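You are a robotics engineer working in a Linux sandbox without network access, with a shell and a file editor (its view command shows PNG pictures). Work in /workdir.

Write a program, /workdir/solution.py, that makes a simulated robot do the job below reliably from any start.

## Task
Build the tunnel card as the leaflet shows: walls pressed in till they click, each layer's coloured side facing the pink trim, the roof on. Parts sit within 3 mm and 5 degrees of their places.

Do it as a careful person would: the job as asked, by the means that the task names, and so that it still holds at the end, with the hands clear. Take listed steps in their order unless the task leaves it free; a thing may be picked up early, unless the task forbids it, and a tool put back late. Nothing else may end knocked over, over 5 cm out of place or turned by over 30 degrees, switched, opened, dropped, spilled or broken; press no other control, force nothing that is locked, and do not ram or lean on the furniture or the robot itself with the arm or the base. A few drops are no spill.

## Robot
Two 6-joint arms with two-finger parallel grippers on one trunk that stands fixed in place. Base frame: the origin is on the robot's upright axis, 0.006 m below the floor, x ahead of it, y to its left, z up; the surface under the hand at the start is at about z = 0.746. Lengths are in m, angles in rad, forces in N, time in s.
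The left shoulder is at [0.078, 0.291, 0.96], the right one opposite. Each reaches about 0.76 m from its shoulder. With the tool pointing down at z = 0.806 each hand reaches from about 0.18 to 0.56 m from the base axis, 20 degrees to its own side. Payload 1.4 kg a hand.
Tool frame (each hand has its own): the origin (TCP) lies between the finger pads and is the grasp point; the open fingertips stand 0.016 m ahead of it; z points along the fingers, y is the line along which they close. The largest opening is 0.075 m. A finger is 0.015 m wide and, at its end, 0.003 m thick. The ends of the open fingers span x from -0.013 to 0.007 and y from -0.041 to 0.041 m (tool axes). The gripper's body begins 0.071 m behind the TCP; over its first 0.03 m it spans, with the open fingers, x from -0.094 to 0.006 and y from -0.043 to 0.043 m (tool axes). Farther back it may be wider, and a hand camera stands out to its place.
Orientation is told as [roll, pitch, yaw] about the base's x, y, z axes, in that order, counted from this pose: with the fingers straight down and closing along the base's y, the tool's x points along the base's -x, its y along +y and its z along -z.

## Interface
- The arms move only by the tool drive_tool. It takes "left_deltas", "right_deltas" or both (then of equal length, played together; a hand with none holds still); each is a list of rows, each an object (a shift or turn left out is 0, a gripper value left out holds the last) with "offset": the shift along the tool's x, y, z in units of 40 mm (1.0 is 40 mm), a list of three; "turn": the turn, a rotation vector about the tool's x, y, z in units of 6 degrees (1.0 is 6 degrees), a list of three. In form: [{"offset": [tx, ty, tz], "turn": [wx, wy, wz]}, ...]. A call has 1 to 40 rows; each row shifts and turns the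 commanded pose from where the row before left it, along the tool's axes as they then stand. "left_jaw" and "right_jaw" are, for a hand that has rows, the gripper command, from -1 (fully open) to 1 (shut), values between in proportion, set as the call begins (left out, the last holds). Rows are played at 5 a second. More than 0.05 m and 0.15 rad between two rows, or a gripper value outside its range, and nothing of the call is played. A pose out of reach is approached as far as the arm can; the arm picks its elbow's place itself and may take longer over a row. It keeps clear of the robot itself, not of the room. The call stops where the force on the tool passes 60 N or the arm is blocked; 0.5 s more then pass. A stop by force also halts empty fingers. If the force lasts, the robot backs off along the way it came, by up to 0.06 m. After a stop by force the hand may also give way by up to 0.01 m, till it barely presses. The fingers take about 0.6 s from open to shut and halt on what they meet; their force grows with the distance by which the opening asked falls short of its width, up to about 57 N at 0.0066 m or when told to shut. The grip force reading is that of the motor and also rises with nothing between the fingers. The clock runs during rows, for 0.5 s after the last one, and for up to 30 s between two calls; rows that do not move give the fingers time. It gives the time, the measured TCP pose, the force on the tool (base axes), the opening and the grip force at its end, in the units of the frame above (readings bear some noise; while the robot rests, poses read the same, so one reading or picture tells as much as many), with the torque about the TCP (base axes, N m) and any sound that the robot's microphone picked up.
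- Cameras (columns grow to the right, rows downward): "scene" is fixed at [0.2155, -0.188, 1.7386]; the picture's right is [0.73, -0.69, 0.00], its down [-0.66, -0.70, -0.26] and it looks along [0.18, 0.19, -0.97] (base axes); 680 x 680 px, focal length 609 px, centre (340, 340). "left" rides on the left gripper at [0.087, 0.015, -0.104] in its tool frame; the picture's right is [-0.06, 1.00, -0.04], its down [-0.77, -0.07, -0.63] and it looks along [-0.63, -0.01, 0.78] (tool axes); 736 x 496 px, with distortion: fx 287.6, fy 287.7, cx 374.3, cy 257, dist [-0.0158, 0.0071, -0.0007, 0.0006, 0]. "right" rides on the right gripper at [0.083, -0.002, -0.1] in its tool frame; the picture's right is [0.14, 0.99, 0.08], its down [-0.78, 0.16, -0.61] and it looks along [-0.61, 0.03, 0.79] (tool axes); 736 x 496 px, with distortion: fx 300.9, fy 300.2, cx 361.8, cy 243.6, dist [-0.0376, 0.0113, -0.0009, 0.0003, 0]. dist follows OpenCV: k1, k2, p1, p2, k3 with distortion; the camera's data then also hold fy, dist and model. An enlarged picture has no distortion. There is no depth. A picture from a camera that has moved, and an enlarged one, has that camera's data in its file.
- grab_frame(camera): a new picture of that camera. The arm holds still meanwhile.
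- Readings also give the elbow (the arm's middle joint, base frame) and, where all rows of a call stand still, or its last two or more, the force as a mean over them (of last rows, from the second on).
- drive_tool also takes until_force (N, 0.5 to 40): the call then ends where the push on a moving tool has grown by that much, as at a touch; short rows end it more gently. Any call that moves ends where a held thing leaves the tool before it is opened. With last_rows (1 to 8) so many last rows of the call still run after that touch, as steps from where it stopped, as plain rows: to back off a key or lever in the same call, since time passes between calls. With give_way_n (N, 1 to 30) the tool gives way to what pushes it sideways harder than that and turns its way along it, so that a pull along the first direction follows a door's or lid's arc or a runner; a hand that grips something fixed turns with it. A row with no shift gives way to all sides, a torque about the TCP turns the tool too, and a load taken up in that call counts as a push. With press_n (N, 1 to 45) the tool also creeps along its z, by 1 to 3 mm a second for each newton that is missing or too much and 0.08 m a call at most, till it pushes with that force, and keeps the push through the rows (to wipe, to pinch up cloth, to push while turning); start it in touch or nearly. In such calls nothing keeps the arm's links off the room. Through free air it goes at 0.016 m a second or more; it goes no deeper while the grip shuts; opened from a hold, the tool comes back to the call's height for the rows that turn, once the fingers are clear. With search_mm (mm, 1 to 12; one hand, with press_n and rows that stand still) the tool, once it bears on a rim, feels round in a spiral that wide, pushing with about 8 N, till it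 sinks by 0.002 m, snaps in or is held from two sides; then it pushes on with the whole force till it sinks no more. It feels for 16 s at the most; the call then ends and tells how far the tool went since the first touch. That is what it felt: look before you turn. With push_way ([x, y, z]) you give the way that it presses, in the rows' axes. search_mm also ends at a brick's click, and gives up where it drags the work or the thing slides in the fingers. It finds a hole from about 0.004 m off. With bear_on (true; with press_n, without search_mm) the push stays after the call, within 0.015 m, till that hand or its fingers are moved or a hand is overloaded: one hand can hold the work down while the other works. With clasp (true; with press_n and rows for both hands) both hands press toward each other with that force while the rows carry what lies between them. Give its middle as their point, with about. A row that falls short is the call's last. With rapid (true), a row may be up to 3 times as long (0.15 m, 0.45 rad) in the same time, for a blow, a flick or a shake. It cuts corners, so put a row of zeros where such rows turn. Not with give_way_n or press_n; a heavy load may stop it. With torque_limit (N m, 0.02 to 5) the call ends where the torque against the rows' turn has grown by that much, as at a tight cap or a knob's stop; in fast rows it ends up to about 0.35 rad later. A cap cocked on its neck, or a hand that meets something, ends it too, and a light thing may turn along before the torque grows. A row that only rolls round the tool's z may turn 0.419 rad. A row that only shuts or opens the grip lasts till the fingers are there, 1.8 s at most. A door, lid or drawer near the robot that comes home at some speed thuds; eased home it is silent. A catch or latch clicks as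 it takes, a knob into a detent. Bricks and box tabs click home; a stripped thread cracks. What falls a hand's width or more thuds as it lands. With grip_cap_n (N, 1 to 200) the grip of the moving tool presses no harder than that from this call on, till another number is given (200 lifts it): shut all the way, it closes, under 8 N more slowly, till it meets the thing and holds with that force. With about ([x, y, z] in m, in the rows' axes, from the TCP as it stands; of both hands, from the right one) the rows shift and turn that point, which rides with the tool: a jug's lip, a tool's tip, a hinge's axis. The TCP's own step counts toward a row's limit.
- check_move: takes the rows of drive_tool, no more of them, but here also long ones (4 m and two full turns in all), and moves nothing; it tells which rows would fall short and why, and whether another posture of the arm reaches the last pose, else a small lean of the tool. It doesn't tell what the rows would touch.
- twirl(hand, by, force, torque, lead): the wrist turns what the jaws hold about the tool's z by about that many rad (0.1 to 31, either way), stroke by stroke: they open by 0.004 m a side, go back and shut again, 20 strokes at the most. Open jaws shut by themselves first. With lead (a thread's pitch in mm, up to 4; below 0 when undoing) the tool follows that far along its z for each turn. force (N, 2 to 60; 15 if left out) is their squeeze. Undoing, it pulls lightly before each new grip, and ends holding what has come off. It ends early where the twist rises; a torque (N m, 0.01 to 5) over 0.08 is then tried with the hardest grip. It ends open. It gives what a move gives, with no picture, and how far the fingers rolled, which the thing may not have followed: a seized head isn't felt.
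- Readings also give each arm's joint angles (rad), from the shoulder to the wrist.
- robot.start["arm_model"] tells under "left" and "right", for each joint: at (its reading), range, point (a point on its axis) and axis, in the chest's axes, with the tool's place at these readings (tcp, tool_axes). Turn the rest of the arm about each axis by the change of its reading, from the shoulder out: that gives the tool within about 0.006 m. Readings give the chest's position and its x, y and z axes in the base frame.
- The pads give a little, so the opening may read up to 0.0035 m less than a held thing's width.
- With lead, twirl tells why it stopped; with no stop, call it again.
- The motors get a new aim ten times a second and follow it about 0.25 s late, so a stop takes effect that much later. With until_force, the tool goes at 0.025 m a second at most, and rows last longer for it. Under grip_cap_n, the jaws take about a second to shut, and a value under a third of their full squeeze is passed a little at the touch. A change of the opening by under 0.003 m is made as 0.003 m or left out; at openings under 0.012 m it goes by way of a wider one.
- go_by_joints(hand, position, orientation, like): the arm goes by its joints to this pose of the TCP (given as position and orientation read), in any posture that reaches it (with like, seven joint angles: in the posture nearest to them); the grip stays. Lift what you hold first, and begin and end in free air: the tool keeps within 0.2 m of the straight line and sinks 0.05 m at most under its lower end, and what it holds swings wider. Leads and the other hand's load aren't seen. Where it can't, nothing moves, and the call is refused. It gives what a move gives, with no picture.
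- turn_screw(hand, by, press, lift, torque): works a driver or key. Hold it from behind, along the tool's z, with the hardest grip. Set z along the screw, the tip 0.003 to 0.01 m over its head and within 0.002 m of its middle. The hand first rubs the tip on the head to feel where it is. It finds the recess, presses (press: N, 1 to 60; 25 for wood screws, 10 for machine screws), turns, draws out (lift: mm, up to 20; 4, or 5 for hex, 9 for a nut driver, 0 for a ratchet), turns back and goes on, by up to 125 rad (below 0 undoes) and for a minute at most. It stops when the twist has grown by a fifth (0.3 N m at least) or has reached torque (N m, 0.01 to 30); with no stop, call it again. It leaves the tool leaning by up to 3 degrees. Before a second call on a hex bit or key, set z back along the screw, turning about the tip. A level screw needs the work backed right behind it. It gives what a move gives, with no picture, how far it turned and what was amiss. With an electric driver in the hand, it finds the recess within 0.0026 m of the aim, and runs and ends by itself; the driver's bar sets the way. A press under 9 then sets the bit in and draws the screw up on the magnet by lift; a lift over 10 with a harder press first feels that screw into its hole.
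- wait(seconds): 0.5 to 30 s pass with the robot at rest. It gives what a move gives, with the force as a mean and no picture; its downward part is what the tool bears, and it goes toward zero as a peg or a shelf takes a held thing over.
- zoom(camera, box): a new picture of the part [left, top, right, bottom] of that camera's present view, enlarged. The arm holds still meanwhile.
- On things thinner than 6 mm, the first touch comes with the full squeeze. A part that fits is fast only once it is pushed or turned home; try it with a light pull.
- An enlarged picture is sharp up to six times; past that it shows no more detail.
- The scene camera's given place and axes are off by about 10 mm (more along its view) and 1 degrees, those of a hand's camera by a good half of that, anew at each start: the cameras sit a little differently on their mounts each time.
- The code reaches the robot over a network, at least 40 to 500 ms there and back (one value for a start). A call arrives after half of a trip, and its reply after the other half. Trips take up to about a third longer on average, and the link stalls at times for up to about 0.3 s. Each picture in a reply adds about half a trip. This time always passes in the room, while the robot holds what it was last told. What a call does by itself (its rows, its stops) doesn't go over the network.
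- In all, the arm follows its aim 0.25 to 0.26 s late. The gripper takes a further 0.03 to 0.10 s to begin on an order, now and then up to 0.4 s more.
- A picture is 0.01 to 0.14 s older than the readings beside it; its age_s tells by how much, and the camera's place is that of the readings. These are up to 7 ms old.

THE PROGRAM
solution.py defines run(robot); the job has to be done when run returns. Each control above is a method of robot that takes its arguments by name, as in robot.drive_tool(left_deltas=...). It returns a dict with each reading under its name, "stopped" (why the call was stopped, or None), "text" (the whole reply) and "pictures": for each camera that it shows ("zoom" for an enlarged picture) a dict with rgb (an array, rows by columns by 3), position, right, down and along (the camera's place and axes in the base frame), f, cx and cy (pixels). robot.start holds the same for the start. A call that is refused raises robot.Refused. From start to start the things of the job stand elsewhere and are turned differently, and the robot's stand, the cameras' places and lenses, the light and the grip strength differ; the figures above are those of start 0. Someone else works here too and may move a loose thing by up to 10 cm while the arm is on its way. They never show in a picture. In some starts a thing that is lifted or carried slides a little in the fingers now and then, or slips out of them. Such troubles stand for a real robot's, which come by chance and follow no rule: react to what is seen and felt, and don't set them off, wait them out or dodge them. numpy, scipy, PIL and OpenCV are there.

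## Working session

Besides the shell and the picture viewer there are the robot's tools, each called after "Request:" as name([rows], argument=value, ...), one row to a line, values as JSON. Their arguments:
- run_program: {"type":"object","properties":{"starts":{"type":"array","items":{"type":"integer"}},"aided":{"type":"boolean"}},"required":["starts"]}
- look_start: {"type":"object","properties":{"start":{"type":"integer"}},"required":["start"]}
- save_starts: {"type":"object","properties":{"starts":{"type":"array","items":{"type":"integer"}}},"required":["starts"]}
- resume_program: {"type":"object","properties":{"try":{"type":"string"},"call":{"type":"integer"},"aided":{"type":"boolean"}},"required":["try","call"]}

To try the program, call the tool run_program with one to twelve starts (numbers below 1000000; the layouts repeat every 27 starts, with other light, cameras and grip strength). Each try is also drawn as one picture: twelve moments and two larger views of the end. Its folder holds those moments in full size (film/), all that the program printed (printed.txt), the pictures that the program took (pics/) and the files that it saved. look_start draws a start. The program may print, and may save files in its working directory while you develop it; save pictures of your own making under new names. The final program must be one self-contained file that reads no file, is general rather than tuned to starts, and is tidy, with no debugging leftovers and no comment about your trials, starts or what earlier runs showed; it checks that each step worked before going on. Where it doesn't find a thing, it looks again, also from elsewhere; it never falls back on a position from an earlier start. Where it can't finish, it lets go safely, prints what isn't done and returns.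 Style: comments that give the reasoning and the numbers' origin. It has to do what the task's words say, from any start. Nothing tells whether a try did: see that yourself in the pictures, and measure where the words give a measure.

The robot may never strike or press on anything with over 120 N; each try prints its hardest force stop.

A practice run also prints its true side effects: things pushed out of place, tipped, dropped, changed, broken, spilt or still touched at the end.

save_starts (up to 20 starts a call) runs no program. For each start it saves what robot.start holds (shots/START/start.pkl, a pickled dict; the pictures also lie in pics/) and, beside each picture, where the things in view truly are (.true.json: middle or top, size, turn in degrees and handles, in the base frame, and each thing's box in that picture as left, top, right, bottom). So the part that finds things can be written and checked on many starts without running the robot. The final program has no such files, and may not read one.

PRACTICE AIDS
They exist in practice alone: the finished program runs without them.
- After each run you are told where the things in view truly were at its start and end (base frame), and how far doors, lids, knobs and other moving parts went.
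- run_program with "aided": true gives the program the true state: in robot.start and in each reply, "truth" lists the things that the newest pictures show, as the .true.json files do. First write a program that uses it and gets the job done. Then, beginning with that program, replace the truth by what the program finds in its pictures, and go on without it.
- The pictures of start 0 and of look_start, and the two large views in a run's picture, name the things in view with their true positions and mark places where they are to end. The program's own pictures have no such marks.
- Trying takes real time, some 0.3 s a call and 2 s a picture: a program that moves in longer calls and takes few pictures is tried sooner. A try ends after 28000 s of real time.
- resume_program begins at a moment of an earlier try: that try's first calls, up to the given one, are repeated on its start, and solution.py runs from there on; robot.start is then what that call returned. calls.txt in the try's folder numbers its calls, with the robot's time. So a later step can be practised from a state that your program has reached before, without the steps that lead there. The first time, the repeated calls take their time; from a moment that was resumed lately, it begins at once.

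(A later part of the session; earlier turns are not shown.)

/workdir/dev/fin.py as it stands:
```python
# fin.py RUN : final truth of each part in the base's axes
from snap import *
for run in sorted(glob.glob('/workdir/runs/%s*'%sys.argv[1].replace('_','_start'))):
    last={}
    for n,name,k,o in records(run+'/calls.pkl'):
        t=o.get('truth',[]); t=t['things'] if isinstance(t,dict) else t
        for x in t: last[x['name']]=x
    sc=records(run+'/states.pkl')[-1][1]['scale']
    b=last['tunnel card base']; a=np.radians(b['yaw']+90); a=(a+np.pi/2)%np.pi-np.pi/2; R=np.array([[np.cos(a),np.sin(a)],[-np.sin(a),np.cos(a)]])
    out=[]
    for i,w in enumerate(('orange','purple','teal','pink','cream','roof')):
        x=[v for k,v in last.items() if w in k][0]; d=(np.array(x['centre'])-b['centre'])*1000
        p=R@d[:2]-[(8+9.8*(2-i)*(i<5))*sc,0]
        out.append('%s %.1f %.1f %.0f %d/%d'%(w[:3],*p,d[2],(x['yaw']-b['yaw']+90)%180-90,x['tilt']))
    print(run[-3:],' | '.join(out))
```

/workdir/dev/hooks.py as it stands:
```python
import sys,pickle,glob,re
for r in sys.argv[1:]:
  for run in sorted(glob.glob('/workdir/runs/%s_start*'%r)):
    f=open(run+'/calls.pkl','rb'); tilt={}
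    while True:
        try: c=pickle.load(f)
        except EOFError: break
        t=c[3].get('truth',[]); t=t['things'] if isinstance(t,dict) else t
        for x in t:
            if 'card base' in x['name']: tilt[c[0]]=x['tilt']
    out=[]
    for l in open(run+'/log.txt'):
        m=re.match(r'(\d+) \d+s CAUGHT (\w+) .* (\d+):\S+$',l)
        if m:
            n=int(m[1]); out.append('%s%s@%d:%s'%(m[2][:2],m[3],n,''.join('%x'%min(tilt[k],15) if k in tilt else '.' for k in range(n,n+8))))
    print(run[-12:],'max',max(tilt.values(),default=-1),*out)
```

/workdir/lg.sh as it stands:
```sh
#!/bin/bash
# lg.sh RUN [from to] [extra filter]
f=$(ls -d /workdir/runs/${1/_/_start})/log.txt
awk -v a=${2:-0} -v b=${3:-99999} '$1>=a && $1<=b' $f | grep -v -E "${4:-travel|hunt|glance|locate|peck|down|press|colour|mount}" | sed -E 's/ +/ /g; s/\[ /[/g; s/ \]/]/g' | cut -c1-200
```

Request:
run_program(starts=[124,151,97,180,172,148,149,152,145,128], aided=true)

```text
start 124: the program ran to its end; ended at 1068 s after 663 calls; force stops 0; side effects: none; picture: runs/097_start124/film.png
truly, at the start (base frame, m): orange sky layer middle [0.435, -0.304, 0.802], turned -95.0 degrees; purple hill layer middle [0.631, 0.058, 0.794], turned -95.0 degrees; teal tree layer middle [0.459, 0.072, 0.797], turned -95.0 degrees; pink tulip layer middle [0.517, -0.31, 0.8], turned -95.0 degrees; cream window layer middle [0.541, 0.065, 0.802], turned -95.0 degrees; tunnel card roof middle [0.602, -0.372, 0.771], turned 105.0 degrees; white grooved wall middle [0.572, 0.187, 0.809], turned 85.0 degrees; white grooved wall middle [0.463, -0.43, 0.809], turned 85.0 degrees; beech feed block middle [0.492, 0.633, 0.776], turned -114.0 degrees
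truly, at the end (base frame, m): orange sky layer middle [0.51, -0.118, 0.813], turned -83.0 degrees; purple hill layer middle [0.501, -0.119, 0.806], turned -83.0 degrees; teal tree layer middle [0.492, -0.12, 0.809], turned -83.0 degrees; pink tulip layer middle [0.482, -0.121, 0.812], turned -83.0 degrees; cream window layer middle [0.473, -0.123, 0.814], turned -83.0 degrees; tunnel card roof middle [0.491, -0.121, 0.865], turned -83.0 degrees; white grooved wall middle [0.484, -0.058, 0.813], turned 96.0 degrees; white grooved wall middle [0.499, -0.182, 0.813], turned 97.0 degrees; tunnel card base middle [0.484, -0.121, 0.763], turned -83.0 degrees; blue project board middle [0.489, -0.123, 0.762], turned -88.0 degrees
The tunnel card is built.

start 151: the program ran to its end; ended at 1005 s after 739 calls; force stops 0; side effects: none; picture: runs/097_start151/film.png
truly, at the start (base frame, m): orange sky layer middle [0.435, -0.304, 0.802], turned -95.0 degrees; purple hill layer middle [0.631, 0.058, 0.794], turned -95.0 degrees; teal tree layer middle [0.459, 0.072, 0.797], turned -95.0 degrees; pink tulip layer middle [0.517, -0.31, 0.8], turned -95.0 degrees; cream window layer middle [0.541, 0.065, 0.802], turned -95.0 degrees; tunnel card roof middle [0.602, -0.372, 0.771], turned 105.0 degrees; white grooved wall middle [0.572, 0.186, 0.809], turned 85.0 degrees; white grooved wall middle [0.463, -0.43, 0.809], turned 85.0 degrees; tunnel card base middle [0.529, -0.123, 0.763], turned -95.0 degrees; blue project board middle [0.527, -0.123, 0.762], turned -95.0 degrees
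truly, at the end (base frame, m): orange sky layer middle [0.518, -0.133, 0.813], turned -92.0 degrees; purple hill layer middle [0.509, -0.133, 0.806], turned -92.0 degrees; teal tree layer middle [0.499, -0.133, 0.809], turned -92.0 degrees; pink tulip layer middle [0.489, -0.132, 0.812], turned -92.0 degrees; cream window layer middle [0.479, -0.132, 0.814], turned -92.0 degrees; tunnel card roof middle [0.498, -0.133, 0.865], turned -92.0 degrees; white grooved wall middle [0.501, -0.07, 0.813], turned 88.0 degrees; white grooved wall middle [0.497, -0.195, 0.813], turned 88.0 degrees; tunnel card base middle [0.491, -0.132, 0.763], turned -92.0 degrees; blue project board middle [0.489, -0.121, 0.762], turned -89.0 degrees
Setback: the purple layer is not to be seen in the fingers.
The tunnel card is built.

start 97: the program ran to its end; ended at 770 s after 552 calls; force stops 0; side effects: none; picture: runs/097_start97/film.png
truly, at the start (base frame, m): orange sky layer middle [0.435, -0.304, 0.802], turned -95.0 degrees; purple hill layer middle [0.631, 0.058, 0.794], turned -95.0 degrees; teal tree layer middle [0.459, 0.072, 0.797], turned -95.0 degrees; pink tulip layer middle [0.517, -0.31, 0.8], turned -95.0 degrees; cream window layer middle [0.541, 0.065, 0.802], turned -95.0 degrees; tunnel card roof middle [0.602, -0.372, 0.771], turned 105.0 degrees; white grooved wall middle [0.572, 0.186, 0.809], turned 85.0 degrees; white grooved wall middle [0.463, -0.43, 0.809], turned 85.0 degrees; tunnel card base middle [0.529, -0.123, 0.763], turned -95.0 degrees; blue project board middle [0.527, -0.123, 0.762], turned -95.0 degrees
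truly, at the end (base frame, m): orange sky layer middle [0.521, -0.119, 0.813], turned -88.0 degrees; purple hill layer middle [0.512, -0.119, 0.806], turned -88.0 degrees; teal tree layer middle [0.502, -0.12, 0.809], turned -88.0 degrees; pink tulip layer middle [0.492, -0.12, 0.812], turned -88.0 degrees; cream window layer middle [0.483, -0.12, 0.814], turned -88.0 degrees; tunnel card roof middle [0.502, -0.12, 0.865], turned -88.0 degrees; white grooved wall middle [0.499, -0.057, 0.813], turned 92.0 degrees; white grooved wall middle [0.504, -0.182, 0.813], turned 92.0 degrees; tunnel card base middle [0.494, -0.12, 0.763], turned -88.0 degrees; blue project board middle [0.492, -0.121, 0.762], turned -89.0 degrees
The tunnel card is built.

start 180: the program ran to its end; ended at 845 s after 597 calls; force stops 0; side effects: none; picture: runs/097_start180/film.png
truly, at the start (base frame, m): orange sky layer middle [0.459, -0.114, 0.798], turned -85.0 degrees; purple hill layer middle [0.588, 0.261, 0.791], turned -85.0 degrees; teal tree layer middle [0.423, 0.246, 0.794], turned -85.0 degrees; pink tulip layer middle [0.541, -0.106, 0.797], turned -85.0 degrees; cream window layer middle [0.502, 0.253, 0.799], turned -85.0 degrees; tunnel card roof middle [0.625, -0.15, 0.769], turned 97.0 degrees; white grooved wall middle [0.511, 0.373, 0.806], turned 95.0 degrees; white grooved wall middle [0.524, -0.204, 0.806], turned 82.0 degrees; tunnel card base middle [0.521, 0.073, 0.761], turned -85.0 degrees; blue project board middle [0.519, 0.073, 0.76], turned -85.0 degrees
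truly, at the end (base frame, m): orange sky layer middle [0.511, 0.076, 0.81], turned -84.0 degrees; purple hill layer middle [0.502, 0.075, 0.803], turned -84.0 degrees; teal tree layer middle [0.492, 0.075, 0.805], turned -85.0 degrees; pink tulip layer middle [0.483, 0.074, 0.808], turned -84.0 degrees; cream window layer middle [0.474, 0.072, 0.81], turned -84.0 degrees; tunnel card roof middle [0.492, 0.075, 0.859], turned 96.0 degrees; white grooved wall middle [0.486, 0.134, 0.809], turned 96.0 degrees; white grooved wall middle [0.498, 0.015, 0.809], turned 96.0 degrees; tunnel card base middle [0.484, 0.074, 0.761], turned -84.0 degrees; blue project board middle [0.487, 0.07, 0.76], turned -85.0 degrees
The tunnel card is built.

start 172: the program ran to its end; ended at 771 s after 542 calls; force stops 0; side effects: none; picture: runs/097_start172/film.png
truly, at the start (base frame, m): orange sky layer middle [0.403, -0.275, 0.792], turned -90.0 degrees; purple hill layer middle [0.56, 0.076, 0.785], turned -90.0 degrees; teal tree layer middle [0.399, 0.076, 0.788], turned -90.0 degrees; pink tulip layer middle [0.482, -0.275, 0.791], turned -90.0 degrees; cream window layer middle [0.476, 0.076, 0.793], turned -90.0 degrees; tunnel card roof middle [0.566, -0.302, 0.764], turned 90.0 degrees; white grooved wall middle [0.496, 0.166, 0.799], turned 98.0 degrees; white grooved wall middle [0.441, -0.39, 0.799], turned 90.0 degrees; tunnel card base middle [0.479, -0.099, 0.756], turned -90.0 degrees; blue project board middle [0.478, -0.099, 0.755], turned -90.0 degrees
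truly, at the end (base frame, m): orange sky layer middle [0.505, -0.103, 0.803], turned -91.0 degrees; purple hill layer middle [0.496, -0.102, 0.796], turned -91.0 degrees; teal tree layer middle [0.488, -0.103, 0.799], turned -91.0 degrees; pink tulip layer middle [0.478, -0.102, 0.802], turned -91.0 degrees; cream window layer middle [0.469, -0.102, 0.804], turned -91.0 degrees; tunnel card roof middle [0.488, -0.102, 0.852], turned -91.0 degrees; white grooved wall middle [0.489, -0.045, 0.803], turned 89.0 degrees; white grooved wall middle [0.486, -0.161, 0.803], turned 89.0 degrees; tunnel card base middle [0.48, -0.103, 0.756], turned -91.0 degrees; blue project board middle [0.478, -0.099, 0.755], turned -90.0 degrees
The tunnel card is built.

start 148: the program ran to its end; ended at 919 s after 537 calls; force stops 0; side effects: none; picture: runs/097_start148/film.png
truly, at the start (base frame, m): orange sky layer middle [0.307, -0.314, 0.8], turned -94.0 degrees; purple hill layer middle [0.5, 0.045, 0.793], turned -94.0 degrees; teal tree layer middle [0.329, 0.057, 0.795], turned -94.0 degrees; pink tulip layer middle [0.39, -0.32, 0.799], turned -94.0 degrees; cream window layer middle [0.412, 0.051, 0.801], turned -94.0 degrees; tunnel card roof middle [0.459, -0.375, 0.769], turned 69.0 degrees; white grooved wall middle [0.44, 0.171, 0.807], turned 86.0 degrees; white grooved wall middle [0.342, -0.412, 0.807], turned 82.0 degrees; tunnel card base middle [0.4, -0.135, 0.762], turned -94.0 degrees; blue project board middle [0.399, -0.134, 0.761], turned -94.0 degrees; beech feed block middle [0.369, 0.649, 0.774], turned -87.0 degrees; black hand wheel middle [0.528, 0.624, 0.79], turned -109.0 degrees; black bearing clamp middle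 [0.4, 0.729, 0.756], turned -91.0 degrees; tunnel card leaflet middle [0.693, -0.119, 0.881], turned -93.0 degrees; silver bearing block middle [0.404, 0.779, 0.767], turned -94.0 degrees; parts rest middle [0.535, 0.714, 0.76], turned -94.0 degrees
truly, at the end (base frame, m): orange sky layer middle [0.426, -0.147, 0.812], turned -95.0 degrees; purple hill layer middle [0.417, -0.146, 0.804], turned -95.0 degrees; teal tree layer middle [0.407, -0.145, 0.807], turned -95.0 degrees; pink tulip layer middle [0.397, -0.144, 0.81], turned -95.0 degrees; cream window layer middle [0.388, -0.144, 0.812], turned -95.0 degrees; tunnel card roof middle [0.407, -0.144, 0.863], turned 85.0 degrees; white grooved wall middle [0.412, -0.084, 0.811], turned 85.0 degrees; white grooved wall middle [0.402, -0.207, 0.811], turned 85.0 degrees; tunnel card base middle [0.4, -0.145, 0.762], turned -95.0 degrees; blue project board middle [0.399, -0.134, 0.761], turned -94.0 degrees; beech feed block middle [0.369, 0.649, 0.774], turned -87.0 degrees
The tunnel card is built.

start 149: the program ran to its end; ended at 796 s after 610 calls; force stops 0; side effects: none; picture: runs/097_start149/film.png
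truly, at the start (base frame, m): orange sky layer middle [0.449, -0.263, 0.786], turned -90.0 degrees; purple hill layer middle [0.607, 0.101, 0.779], turned -90.0 degrees; teal tree layer middle [0.44, 0.1, 0.781], turned -90.0 degrees; pink tulip layer middle [0.529, -0.263, 0.785], turned -90.0 degrees; cream window layer middle [0.522, 0.1, 0.787], turned -90.0 degrees; tunnel card roof middle [0.605, -0.302, 0.757], turned -65.0 degrees; white grooved wall middle [0.539, 0.22, 0.793], turned 90.0 degrees; white grooved wall middle [0.496, -0.355, 0.793], turned 93.0 degrees; tunnel card base middle [0.524, -0.081, 0.749], turned -90.0 degrees; blue project board middle [0.522, -0.081, 0.748], turned -90.0 degrees; beech feed block middle [0.443, 0.731, 0.763], turned -93.0 degrees; black bearing clamp middle [0.455, 0.779, 0.744], turned -86.0 degrees
truly, at the end (base frame, m): orange sky layer middle [0.53, -0.09, 0.798], turned -84.0 degrees; purple hill layer middle [0.52, -0.09, 0.791], turned -84.0 degrees; teal tree layer middle [0.512, -0.092, 0.793], turned -83.0 degrees; pink tulip layer middle [0.502, -0.093, 0.796], turned -84.0 degrees; cream window layer middle [0.493, -0.094, 0.798], turned -84.0 degrees; tunnel card roof middle [0.512, -0.092, 0.848], turned 96.0 degrees; white grooved wall middle [0.505, -0.032, 0.797], turned 95.0 degrees; white grooved wall middle [0.518, -0.152, 0.797], turned 96.0 degrees; tunnel card base middle [0.504, -0.093, 0.749], turned -84.0 degrees; blue project board middle [0.505, -0.083, 0.748], turned -87.0 degrees
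The tunnel card is built.

start 152: the program ran to its end; ended at 690 s after 556 calls; force stops 0; side effects: none; picture: runs/097_start152/film.png
truly, at the start (base frame, m): orange sky layer middle [0.329, -0.18, 0.785], turned -93.0 degrees; purple hill layer middle [0.507, 0.168, 0.778], turned -93.0 degrees; teal tree layer middle [0.344, 0.176, 0.781], turned -93.0 degrees; pink tulip layer middle [0.409, -0.184, 0.784], turned -93.0 degrees; cream window layer middle [0.422, 0.172, 0.786], turned -93.0 degrees; tunnel card roof middle [0.493, -0.241, 0.756], turned 72.0 degrees; white grooved wall middle [0.448, 0.288, 0.792], turned 87.0 degrees; white grooved wall middle [0.361, -0.299, 0.792], turned 87.0 degrees; tunnel card base middle [0.416, -0.006, 0.749], turned -93.0 degrees; blue project board middle [0.414, -0.006, 0.748], turned -93.0 degrees; tunnel card leaflet middle [0.676, 0.045, 0.868], turned -94.0 degrees
truly, at the end (base frame, m): orange sky layer middle [0.437, -0.016, 0.796], turned -94.0 degrees; purple hill layer middle [0.427, -0.015, 0.789], turned -93.0 degrees; teal tree layer middle [0.418, -0.015, 0.792], turned -94.0 degrees; pink tulip layer middle [0.409, -0.014, 0.795], turned -94.0 degrees; cream window layer middle [0.4, -0.014, 0.797], turned -94.0 degrees; tunnel card roof middle [0.419, -0.015, 0.845], turned 87.0 degrees; white grooved wall middle [0.422, 0.044, 0.796], turned 86.0 degrees; white grooved wall middle [0.415, -0.074, 0.796], turned 87.0 degrees; tunnel card base middle [0.411, -0.015, 0.749], turned -94.0 degrees; blue project board middle [0.414, -0.006, 0.748], turned -93.0 degrees
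The tunnel card is built.

start 145: the program ran to its end; ended at 705 s after 552 calls; force stops 0; side effects: none; picture: runs/097_start145/film.png
truly, at the start (base frame, m): orange sky layer middle [0.403, -0.275, 0.792], turned -90.0 degrees; purple hill layer middle [0.56, 0.076, 0.785], turned -90.0 degrees; teal tree layer middle [0.399, 0.076, 0.788], turned -90.0 degrees; pink tulip layer middle [0.482, -0.275, 0.791], turned -90.0 degrees; cream window layer middle [0.476, 0.076, 0.793], turned -90.0 degrees; tunnel card roof middle [0.565, -0.303, 0.764], turned 90.0 degrees; white grooved wall middle [0.496, 0.166, 0.799], turned 98.0 degrees; white grooved wall middle [0.441, -0.39, 0.799], turned 90.0 degrees; tunnel card base middle [0.479, -0.1, 0.756], turned -90.0 degrees; blue project board middle [0.478, -0.1, 0.755], turned -90.0 degrees
truly, at the end (base frame, m): orange sky layer middle [0.506, -0.102, 0.803], turned -91.0 degrees; purple hill layer middle [0.497, -0.101, 0.796], turned -91.0 degrees; teal tree layer middle [0.488, -0.102, 0.799], turned -91.0 degrees; pink tulip layer middle [0.479, -0.101, 0.802], turned -91.0 degrees; cream window layer middle [0.469, -0.101, 0.804], turned -91.0 degrees; tunnel card roof middle [0.488, -0.102, 0.852], turned -91.0 degrees; white grooved wall middle [0.488, -0.044, 0.803], turned 89.0 degrees; white grooved wall middle [0.487, -0.16, 0.803], turned 89.0 degrees; tunnel card base middle [0.48, -0.102, 0.756], turned -91.0 degrees; blue project board middle [0.478, -0.1, 0.755], turned -90.0 degrees
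The tunnel card is built.

start 128: the program ran to its end; ended at 1118 s after 716 calls; force stops 0; side effects: none; picture: runs/097_start128/film.png
truly, at the start (base frame, m): orange sky layer middle [0.419, -0.248, 0.799], turned -87.0 degrees; purple hill layer middle [0.565, 0.135, 0.792], turned -87.0 degrees; teal tree layer middle [0.393, 0.125, 0.794], turned -87.0 degrees; pink tulip layer middle [0.503, -0.243, 0.798], turned -87.0 degrees; cream window layer middle [0.478, 0.13, 0.8], turned -87.0 degrees; tunnel card roof middle [0.593, -0.267, 0.769], turned -87.0 degrees; white grooved wall middle [0.489, 0.254, 0.807], turned 93.0 degrees; white grooved wall middle [0.466, -0.369, 0.807], turned 93.0 degrees; tunnel card base middle [0.489, -0.057, 0.761], turned -87.0 degrees; blue project board middle [0.487, -0.057, 0.76], turned -87.0 degrees
truly, at the end (base frame, m): orange sky layer middle [0.484, -0.06, 0.811], turned -104.0 degrees; purple hill layer middle [0.475, -0.057, 0.804], turned -104.0 degrees; teal tree layer middle [0.465, -0.055, 0.806], turned -104.0 degrees; pink tulip layer middle [0.456, -0.053, 0.81], turned -104.0 degrees; cream window layer middle [0.447, -0.051, 0.812], turned -104.0 degrees; tunnel card roof middle [0.466, -0.055, 0.862], turned 76.0 degrees; white grooved wall middle [0.48, 0.005, 0.811], turned 76.0 degrees; white grooved wall middle [0.451, -0.115, 0.811], turned 76.0 degrees; tunnel card base middle [0.458, -0.053, 0.761], turned -104.0 degrees; blue project board middle [0.47, -0.055, 0.76], turned -89.0 degrees
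The tunnel card is built.
```

```bash
cd /workdir; cp -r src src_097; cd dev; sed -i 's/range(n,n+8)/range(n,n+9,2)/' hooks.py; python3 hooks.py 097; python3 fin.py 097 | cut -c1-200; grep -c TIPPED ../runs/097*/log.txt | cut -c9-
```

```text
097_start124 max 4 pu92@312:00000 pu91@346:00000 pu89@359:00000 pu90@370:00000 pu89@394:00000
097_start128 max 8 pu92@201:00237 pu84@224:00000 pu82@239:00000 pu89@286:00000 pu91@314:01556 te47@461:00000 te26@479:00000 pi64@540:00000
097_start145 max 0
097_start148 max 2 pu87@202:00000 pu85@212:00221 pi87@391:00110
097_start149 max 0 pu88@219:00000 pu88@230:00000 te63@391:00000 pi67@471:00000
097_start151 max 5 pu89@296:00000 pu90@311:00000 pu91@367:00000 pu83@417:01533 pu79@430:10224 te38@539:00000 pi66@607:00000
097_start152 max 1 pu88@195:00000 te87@291:00000
097_start172 max 1 or71@171:00000
097_start180 max 3 pu88@235:00000 pu65@253:00110 te19@351:00300
/097_start97 max 0
124 ora -1.2 -0.2 50 0/0 | pur -0.5 -0.1 43 0/0 | tea 0.1 0.0 46 0/1 | pin -0.2 0.2 49 0/0 | cre 0.3 -0.6 51 0/0 | roo -1.0 -0.9 102 0/0
128 ora -0.3 -0.5 50 0/0 | pur -0.1 0.2 43 0/0 | tea -0.6 -0.2 45 0/0 | pin -0.2 -0.5 49 0/0 | cre 0.3 -0.7 51 0/0 | roo 0.4 -0.0 101 0/0
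145 ora 0.4 0.5 47 0/0 | pur 0.5 1.3 40 0/0 | tea 0.6 0.1 43 0/1 | pin 0.7 1.0 46 0/0 | cre -0.2 0.8 48 0/0 | roo 0.6 0.1 96 0/0
148 ora -0.9 0.3 50 0/0 | pur -0.4 0.5 42 0/0 | tea -0.9 0.6 45 0/1 | pin -1.3 0.7 48 0/0 | cre -0.7 -0.0 50 0/0 | roo -0.9 1.6 101 0/0
149 ora -0.2 0.3 49 0/0 | pur -0.8 1.3 42 0/0 | tea 0.4 0.2 44 1/0 | pin -0.3 0.2 47 0/0 | cre 0.1 0.2 49 0/0 | roo 0.4 0.2 99 0/0
151 ora -0.4 -0.1 50 0/0 | pur 0.4 -0.4 43 0/0 | tea 0.1 -0.7 46 0/1 | pin -0.2 -0.1 49 0/0 | cre -0.5 -0.4 51 0/0 | roo -0.9 -0.8 102 0/0
152 ora 0.1 0.8 47 0/0 | pur -0.7 1.1 40 1/0 | tea -0.5 0.5 43 0/0 | pin -0.4 0.9 46 0/0 | cre -0.2 0.2 48 0/0 | roo 0.5 0.6 96 1/0
172 ora -0.6 0.4 47 0/0 | pur -0.5 1.3 40 0/0 | tea 0.6 0.1 43 0/0 | pin -0.3 1.0 46 0/0 | cre -0.3 0.8 48 0/0 | roo 0.6 1.1 96 0/0
180 ora 0.8 -0.8 49 0/0 | pur 1.1 -0.9 42 0/0 | tea 0.4 0.2 44 -1/1 | pin 0.7 0.1 47 0/0 | cre 0.9 -0.9 49 0/0 | roo 0.4 0.2 98 0/0
t97 ora -0.4 0.1 50 0/0 | pur 0.4 0.4 43 0/0 | tea 0.1 -0.3 46 0/1 | pin -0.2 0.1 49 0/0 | cre 0.5 0.4 51 0/0 | roo 0.1 -0.3 102 0/0
097_start124/log.txt:0
097_start128/log.txt:5
097_start145/log.txt:0
097_start148/log.txt:0
097_start149/log.txt:0
097_start151/log.txt:2
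097_start152/log.txt:0
097_start172/log.txt:0
097_start180/log.txt:1
097_start97/log.txt:0
```

```bash
cd /workdir; ./lg.sh 097_128 175 390 'hunt|locate|travel|glance|by parts|peck|rock|scan|closed' | sed 's/purple layer //' | cut -c1-170; echo; ./lg.sh 097_151 275 480 'hunt|locate|travel|glance|by parts|peck|rock|scan|closed' | sed 's/purple layer //' | cut -c1-170
```

```text
182 309s watch 0.813 [1.51 -1.09 29.5 0.33 -0.19 -0.22] slid [1.09 -0.79 0.37 0.42 0.02 -0.09] base [-1.5 -1.76 -0.] bend 0.437
186 313s watch 0.895 [-0.96 0.39 5.11 0.44 0.21 -0.01] slid [-0.55 -0.54 -0.5 -0.2 0.03 -0.04] base [-1.67 -1.63 -0.27] bend 0.369
198 326s watch 0.887 [-0.15 0.82 -5.98 0.05 0.22 0.02] slid [1.75 -0.25 0.06 -0.04 -0.16 0.07] base [-1.65 -1.64 -0.3] bend 0.917
198 326s IN 0
201 331s CAUGHT 0 [1.8, -0.5, 2.8] 93:1.6,-1.5,1.4 92:4.7,-2.7,3.1
206 339s TIPPED? 0.643 0.824 [-2.52 3.21 0. 0. 0. -3.52]
210 347s TIPPED? 0.468 0.784 [-3.57 4.55 0. 0. 0. -7.26]
220 361s watch 0.847 [0.41 -0.37 -6.83 -0. -0.05 -0.17] slid [-0.22 0.12 -0.25 -0.02 -0.15 1.98] base [-4.84 4.6 -5.05] bend 3.869
220 361s IN 0
224 377s CAUGHT 1 [5.8, -0.9, 3.9] 89:1.4,-1.8,1.1 88:0.5,-2.8,2.6 85:1.1,-1.4,2.4 84:2.0,-1.4,4.2
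231 385s watch 0.797 [0.54 -0.62 -5.7 0.57 -0.34 0.06] slid [-2.87 -0.53 -0.08 -0.28 -0.12 0.68] base [-5.35 6.95 -4.35] bend 5.113
239 400s CAUGHT 2 [-5.1, 2.7, 2.5] 90:-0.1,0.1,1.2 89:0.5,0.2,2.8 84:-0.4,-1.1,0.7 83:-0.1,-0.9,2.0 82:-0.8,-1.1,3.6
246 408s watch 0.602 [5.79 0.02 -7.28 0.69 0.13 1.51] slid [4.32 0.56 -0.15 0.37 -0.29 2.76] base [-7.55 7.6 -2.87] bend 11.635
251 421s TIPPED? 0.373 0.798 [-14.83 10.02 0. 0. 0. -9.38]
265 441s watch 0.264 [-11.07 -0.34 -3.5 -2.71 -0.23 -8.53] slid [-13.19 -3.99 2.85 -1.96 0.38 -10.31] base [-19.04 3.69 -12.06] bend 9.009
270 457s watch 0.921 [-3.77 3.92 7.53 0.43 0.86 -1.84] slid [-3.95 -0.86 -0.15 -0.01 0.27 -2.73] base [-19.01 3.47 -12.02] bend 0.356
284 473s watch 0.94 [0.28 -0.33 -6.38 0.1 0.08 0.14] slid [0.66 0.56 0.14 0. -0.02 -0.1] base [-18.96 3.55 -12.01] bend 0.488
284 473s IN 1
286 477s CAUGHT 3 [7.8, -1.2, 4.5] 89:3.7,-1.9,1.4
291 481s watch 0.793 [2.82 -0.02 -5.61 0.18 -0.64 2.39] slid [2.73 -0.15 0.07 -0.05 -0.09 1.52] base [-17.76 1.97 -13.] bend 1.578
297 489s watch 0.922 [-2.18 -0.71 9.67 0.23 -0.01 -1.11] slid [-2.51 -0.22 0.18 0.12 0.11 -2.] base [-18.08 2.37 -13.75] bend 0.335
311 505s watch 0.914 [0.09 0.19 -7.59 0.09 0.22 0.19] slid [2.75 0.16 -0.1 0.08 -0.16 0.19] base [-17.96 2.51 -13.66] bend 1.296
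311 505s IN 0
314 510s CAUGHT 4 [-8.3, 2.7, 1.0] 91:1.2,-1.7,0.6 91:2.6,-2.6,2.7
319 518s TIPPED? 0.579 0.855 [-18.52 1.49 0. 0. 0. -12.34]
323 526s TIPPED? 0.602 0.861 [-16.83 1.13 0. 0. 0. -14.32]
336 541s watch 0.305 [-0.68 -27.56 -3.84 -9.02 -0.32 5.44] slid [-1.64 -19.8 2.55 -8.39 0.27 3.62] base [-13.63 8.2 -16.09] bend 2.264
341 564s watch 0.911 [-2.24 2.68 3.92 0.67 0.85 -0.31] slid [0.38 -0.05 -0.66 -0.08 -0.02 -0.15] base [-13.56 7.36 -16.17] bend 0.172
354 579s watch 0.922 [-0.36 0.7 -7.97 0.18 0.29 -0.11] slid [-0.15 0.59 0.34 0.09 0.01 -0.12] base [-13.46 7.48 -16.14] bend 0.18
354 579s IN 1
385 616s SLID 5 3 86:0.2,-0.2,0.5 81:-0.3,-1.2,-1.3 82:0.9,-1.5,3.3 79:-0.3,-0.8,2.4 75:-0.5,0.0,1.0 72:-1.5,0.3,0.3 70:-0.2,-0.4,1.9 68:0.6,-0.7,1.9 63:-0.6,-0.9,0.3 62:

277 418s watch 0.96 [-0.45 0.63 9.9 -0.04 0.15 0.01] slid [-0.52 0.06 0.03 0.02 -0.01 -0.02] base [-0.55 -0.49 -0.05] bend 0.102
293 434s watch 0.949 [-0.41 0.44 -7.59 -0.08 0.11 0.08] slid [1.24 0.34 0.13 -0.03 0.13 -0.18] base [-0.43 -1.23 -0.26] bend 0.445
293 434s IN 1
296 438s CAUGHT 0 [6.0, -2.8, 2.4] 90:2.3,-2.0,1.4 89:3.6,-3.7,3.4
304 447s watch 0.893 [0.15 0.89 -3.94 0.87 0.61 0.56] slid [1.68 -0.39 0.09 0.04 -0.1 -0.75] base [-1.91 -0.52 -1.31] bend 1.701
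311 456s CAUGHT 1 [0.7, -0.6, 2.3] 95:2.3,-3.3,1.0 94:1.9,-2.1,2.9 90:0.8,-1.8,1.6 90:0.2,-2.1,3.7
316 459s watch 0.427 [3.13 -10.68 1.14 -2.68 -0.3 -2.51] slid [3.52 -9.69 4.68 -2.09 0. -1.74] base [-1.43 -1.43 -1.44] bend 2.497
316 459s TROUBLE the is not to be seen in the fingers
326 479s watch 0.723 [3.95 2.23 23.34 0.56 0.44 0.55] slid [6.05 0.6 -1.31 0.35 -0.2 0.63] base [-0.97 -1.84 -1.44] bend 5.232
330 484s watch 0.693 [1.5 1.57 6.56 1.46 -0.14 1.01] slid [0.33 0.27 -1.09 1.08 -0.09 0.43] base [-1.14 -2.03 -1.64] bend 6.958
351 508s watch 0.546 [1.82 -2.45 -3.83 -0.22 -0.9 -1.42] slid [0.1 0.78 0.98 0.74 0.05 -0.99] base [-1.05 -2.27 -1.7] bend 9.663
356 514s watch 0.786 [-0.4 -0.18 7.95 -0.79 0.11 -0.47] slid [0.64 -0.47 0.91 -0.95 0. -0.61] base [-0.9 -2.34 -1.66] bend 8.168
363 524s watch 0.654 [1.06 1.48 -7.72 0.75 0.17 0.24] slid [2.46 0.1 -1.77 0.35 -0.18 -0.03] base [-0.88 -2.39 -1.69] bend 13.986
363 524s IN 1
367 533s CAUGHT 0 [0.2, -0.3, 4.2] 92:1.0,-0.5,0.8 91:2.6,-0.7,2.3
372 537s watch 0.664 [9.99 -1.09 -3.5 -0.37 -0.81 -0.25] slid [12. -0.1 -0.37 -0.19 -0.55 -0.47] base [0.15 -3.52 -2.35] bend 31.191
379 548s watch 0.744 [-4.7 1.38 7.59 -0.53 0.1 0.97] slid [-5.61 -0.18 1.98 -0.25 0.28 1.12] base [0.11 -3.79 -2.4] bend 8.039
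395 566s watch 0.745 [-0.59 0.21 5.72 -0.57 0.23 -0.87] slid [-0.27 -0.35 0.16 -0.48 0.04 -0.94] base [0.15 -3.69 -2.4] bend 7.495
410 584s watch 0.716 [0.81 0.45 -6.46 0.8 -0.11 0.59] slid [1.04 0.7 -0.65 0.9 -0.27 0.35] base [0.18 -3.77 -2.44] bend 26.436
410 584s IN 1
417 595s CAUGHT 1 [-3.4, 2.4, 2.8] 89:0.5,-1.5,1.1 87:0.7,-1.6,2.8 83:-0.9,-0.6,1.2 83:2.6,-1.9,3.8
422 602s TIPPED? 0.576 0.893 [-1.05 -5.06 0. 0. 0. -1.2]
430 613s CAUGHT 2 [0.3, 1.1, 2.6] 85:0.4,0.1,2.0 83:0.4,-0.9,2.6 81:0.3,-0.8,3.3 79:0.5,-0.5,3.6
435 620s TIPPED? 0.656 0.879 [-1.08 -6.51 0. 0. 0. -1.41]
468 655s SLID 3 3 89:0.5,0.0,1.3 82:-1.5,-0.0,-2.9 79:-1.6,-0.5,-2.2 78:-0.6,0.4,0.2 76:-0.2,-0.4,0.8 74:-0.2,-0.7,2.3 73:0.5,-0.1,3.2 69:0.4,0.2,2.2 67:-0.0,-0.5,2.4 63:
474 659s PLACED 0.959 [0.55 0.33 0.08 0.12 -0.28 0.2] base [-0.33 -7.23 -2.69] bow 0.272
474 659s plan teal layer 4.634 right (0 0 87|t42 to90)
```

```bash
cd /workdir/dev; cat > drops.py <<'E'
import sys,glob,re,collections
for r in sys.argv[1:]:
  S=collections.defaultdict(list)
  for run in sorted(glob.glob('/workdir/runs/%s_start*'%r)):
    cur=None;D=collections.defaultdict(str)
    for l in open(run+'/log.txt'):
        m=re.match(r'\d+ \d+s plan (\w+) layer',l)
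        if m: cur=m[1]
        m=re.match(r'\d+ \d+s PLACED (\w+) layer [\d.]+ \[(.*?)\]',l)
        if m: D[m[1]]+='%d>'%round(float(m[2].split()[2]))
        if 'pop' in l and 'heard' in l: D[cur]+='POP'
    for k,v in D.items(): S[k].append(v.rstrip('>')[:24])
  for k,v in S.items(): print(r,k,*v)
E
python3 drops.py 047 055 062 065 070 074 081
```

```text
047 orange 0 0 0 0 0 0 0 0 0 0 0 0
047 purple 0 0 0 0 0 0 0 70>70>69>0 0 0 0 90>0
047 teal 52>0 1 33>0 0 0>0 0 0 0>0 0>0>0 0>3>0>0>POP3>10 0
047 pink 50>0 0 0 0 0 0 0 0 0 0
047 cream 0 0 0 0 0 0 0 0 0 0
055 orange 0 0 0 0 0 0 0 0 0 0 0 0
055 purple 0 0 0 0 0 0 0 66>0 0 0 5>0>0 0
055 teal 0 0 59>49>54>0 88>77>80>68>72>71>71>0 90>91>0 0 0 54>0 86>96>96>49>49>0 0 0 0
055 pink 0 0 0 0 0 0 0 0 0 0 0 0
055 cream 0 0 0 0 0 0 0 0 0 0 0
062 orange 0 0 0 0 0 0 0 0 0 0 0
062 purple 0 0 0 0 0 0 0 0 0 51>0 0
062 teal 56>POP0>1>1>0>0 0 0 1 86>92>0>0>0 0 0>1 38>0 0 0 92>79>52>0
062 pink 23>0 81>85>0 0 0 0 0 0 0 0 0 0
062 cream 20>0 0 0 0 0 0 0 0 0 0 0
065 orange 0 0 0 0 0 0 0 0 0 0 0
065 purple 0 75>73>0 0 0 0 0 0 0 0 0 0
065 teal 93>93>84>86>0 1>0>1>1 0 91>0 62>0 0 34>0 0 0 86>42>0 0
065 pink 0 0 0 0 73>0 0 0 0 0 0 0
065 cream 0 0 0 0 0 0 0 0 0 0 0
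070 orange 0 0 0 0 0 0 0 0 0 0
070 purple 0 0 0 0 0 0 0 0 0 0
070 teal 0 0 0 0 0 0 0 0 0 0
070 pink 0 0 0 0 0 0 0 0 0
070 cream 0 0 0 0 0 0 0 0 0
074 orange 0 0 0 0 0 0 0 0 0 0 0 0
074 purple 0 0 0 0 0 0 0 0 0 0 0 0
074 teal 0 5>0 0 0 0 0 0 0 0 0 0 0
074 pink 0 0 0 0 0 0 0 0 0 0 0 0
074 cream 0 0 0 0 0 0 0 0 0 0 0 0
081 orange 0 0 0 0 0 0 0 0 0 0 0 0
081 purple 0 0 0 0 0 0 0 0 0 0 0 0
081 teal 0 0 0 0 0 0 0 0 0 0 0 0
081 pink 0 0 0 0 0 0 0 0 0 0 0 0
081 cream 0 0 0 0 0 0 0 0 0 0 0 0
```

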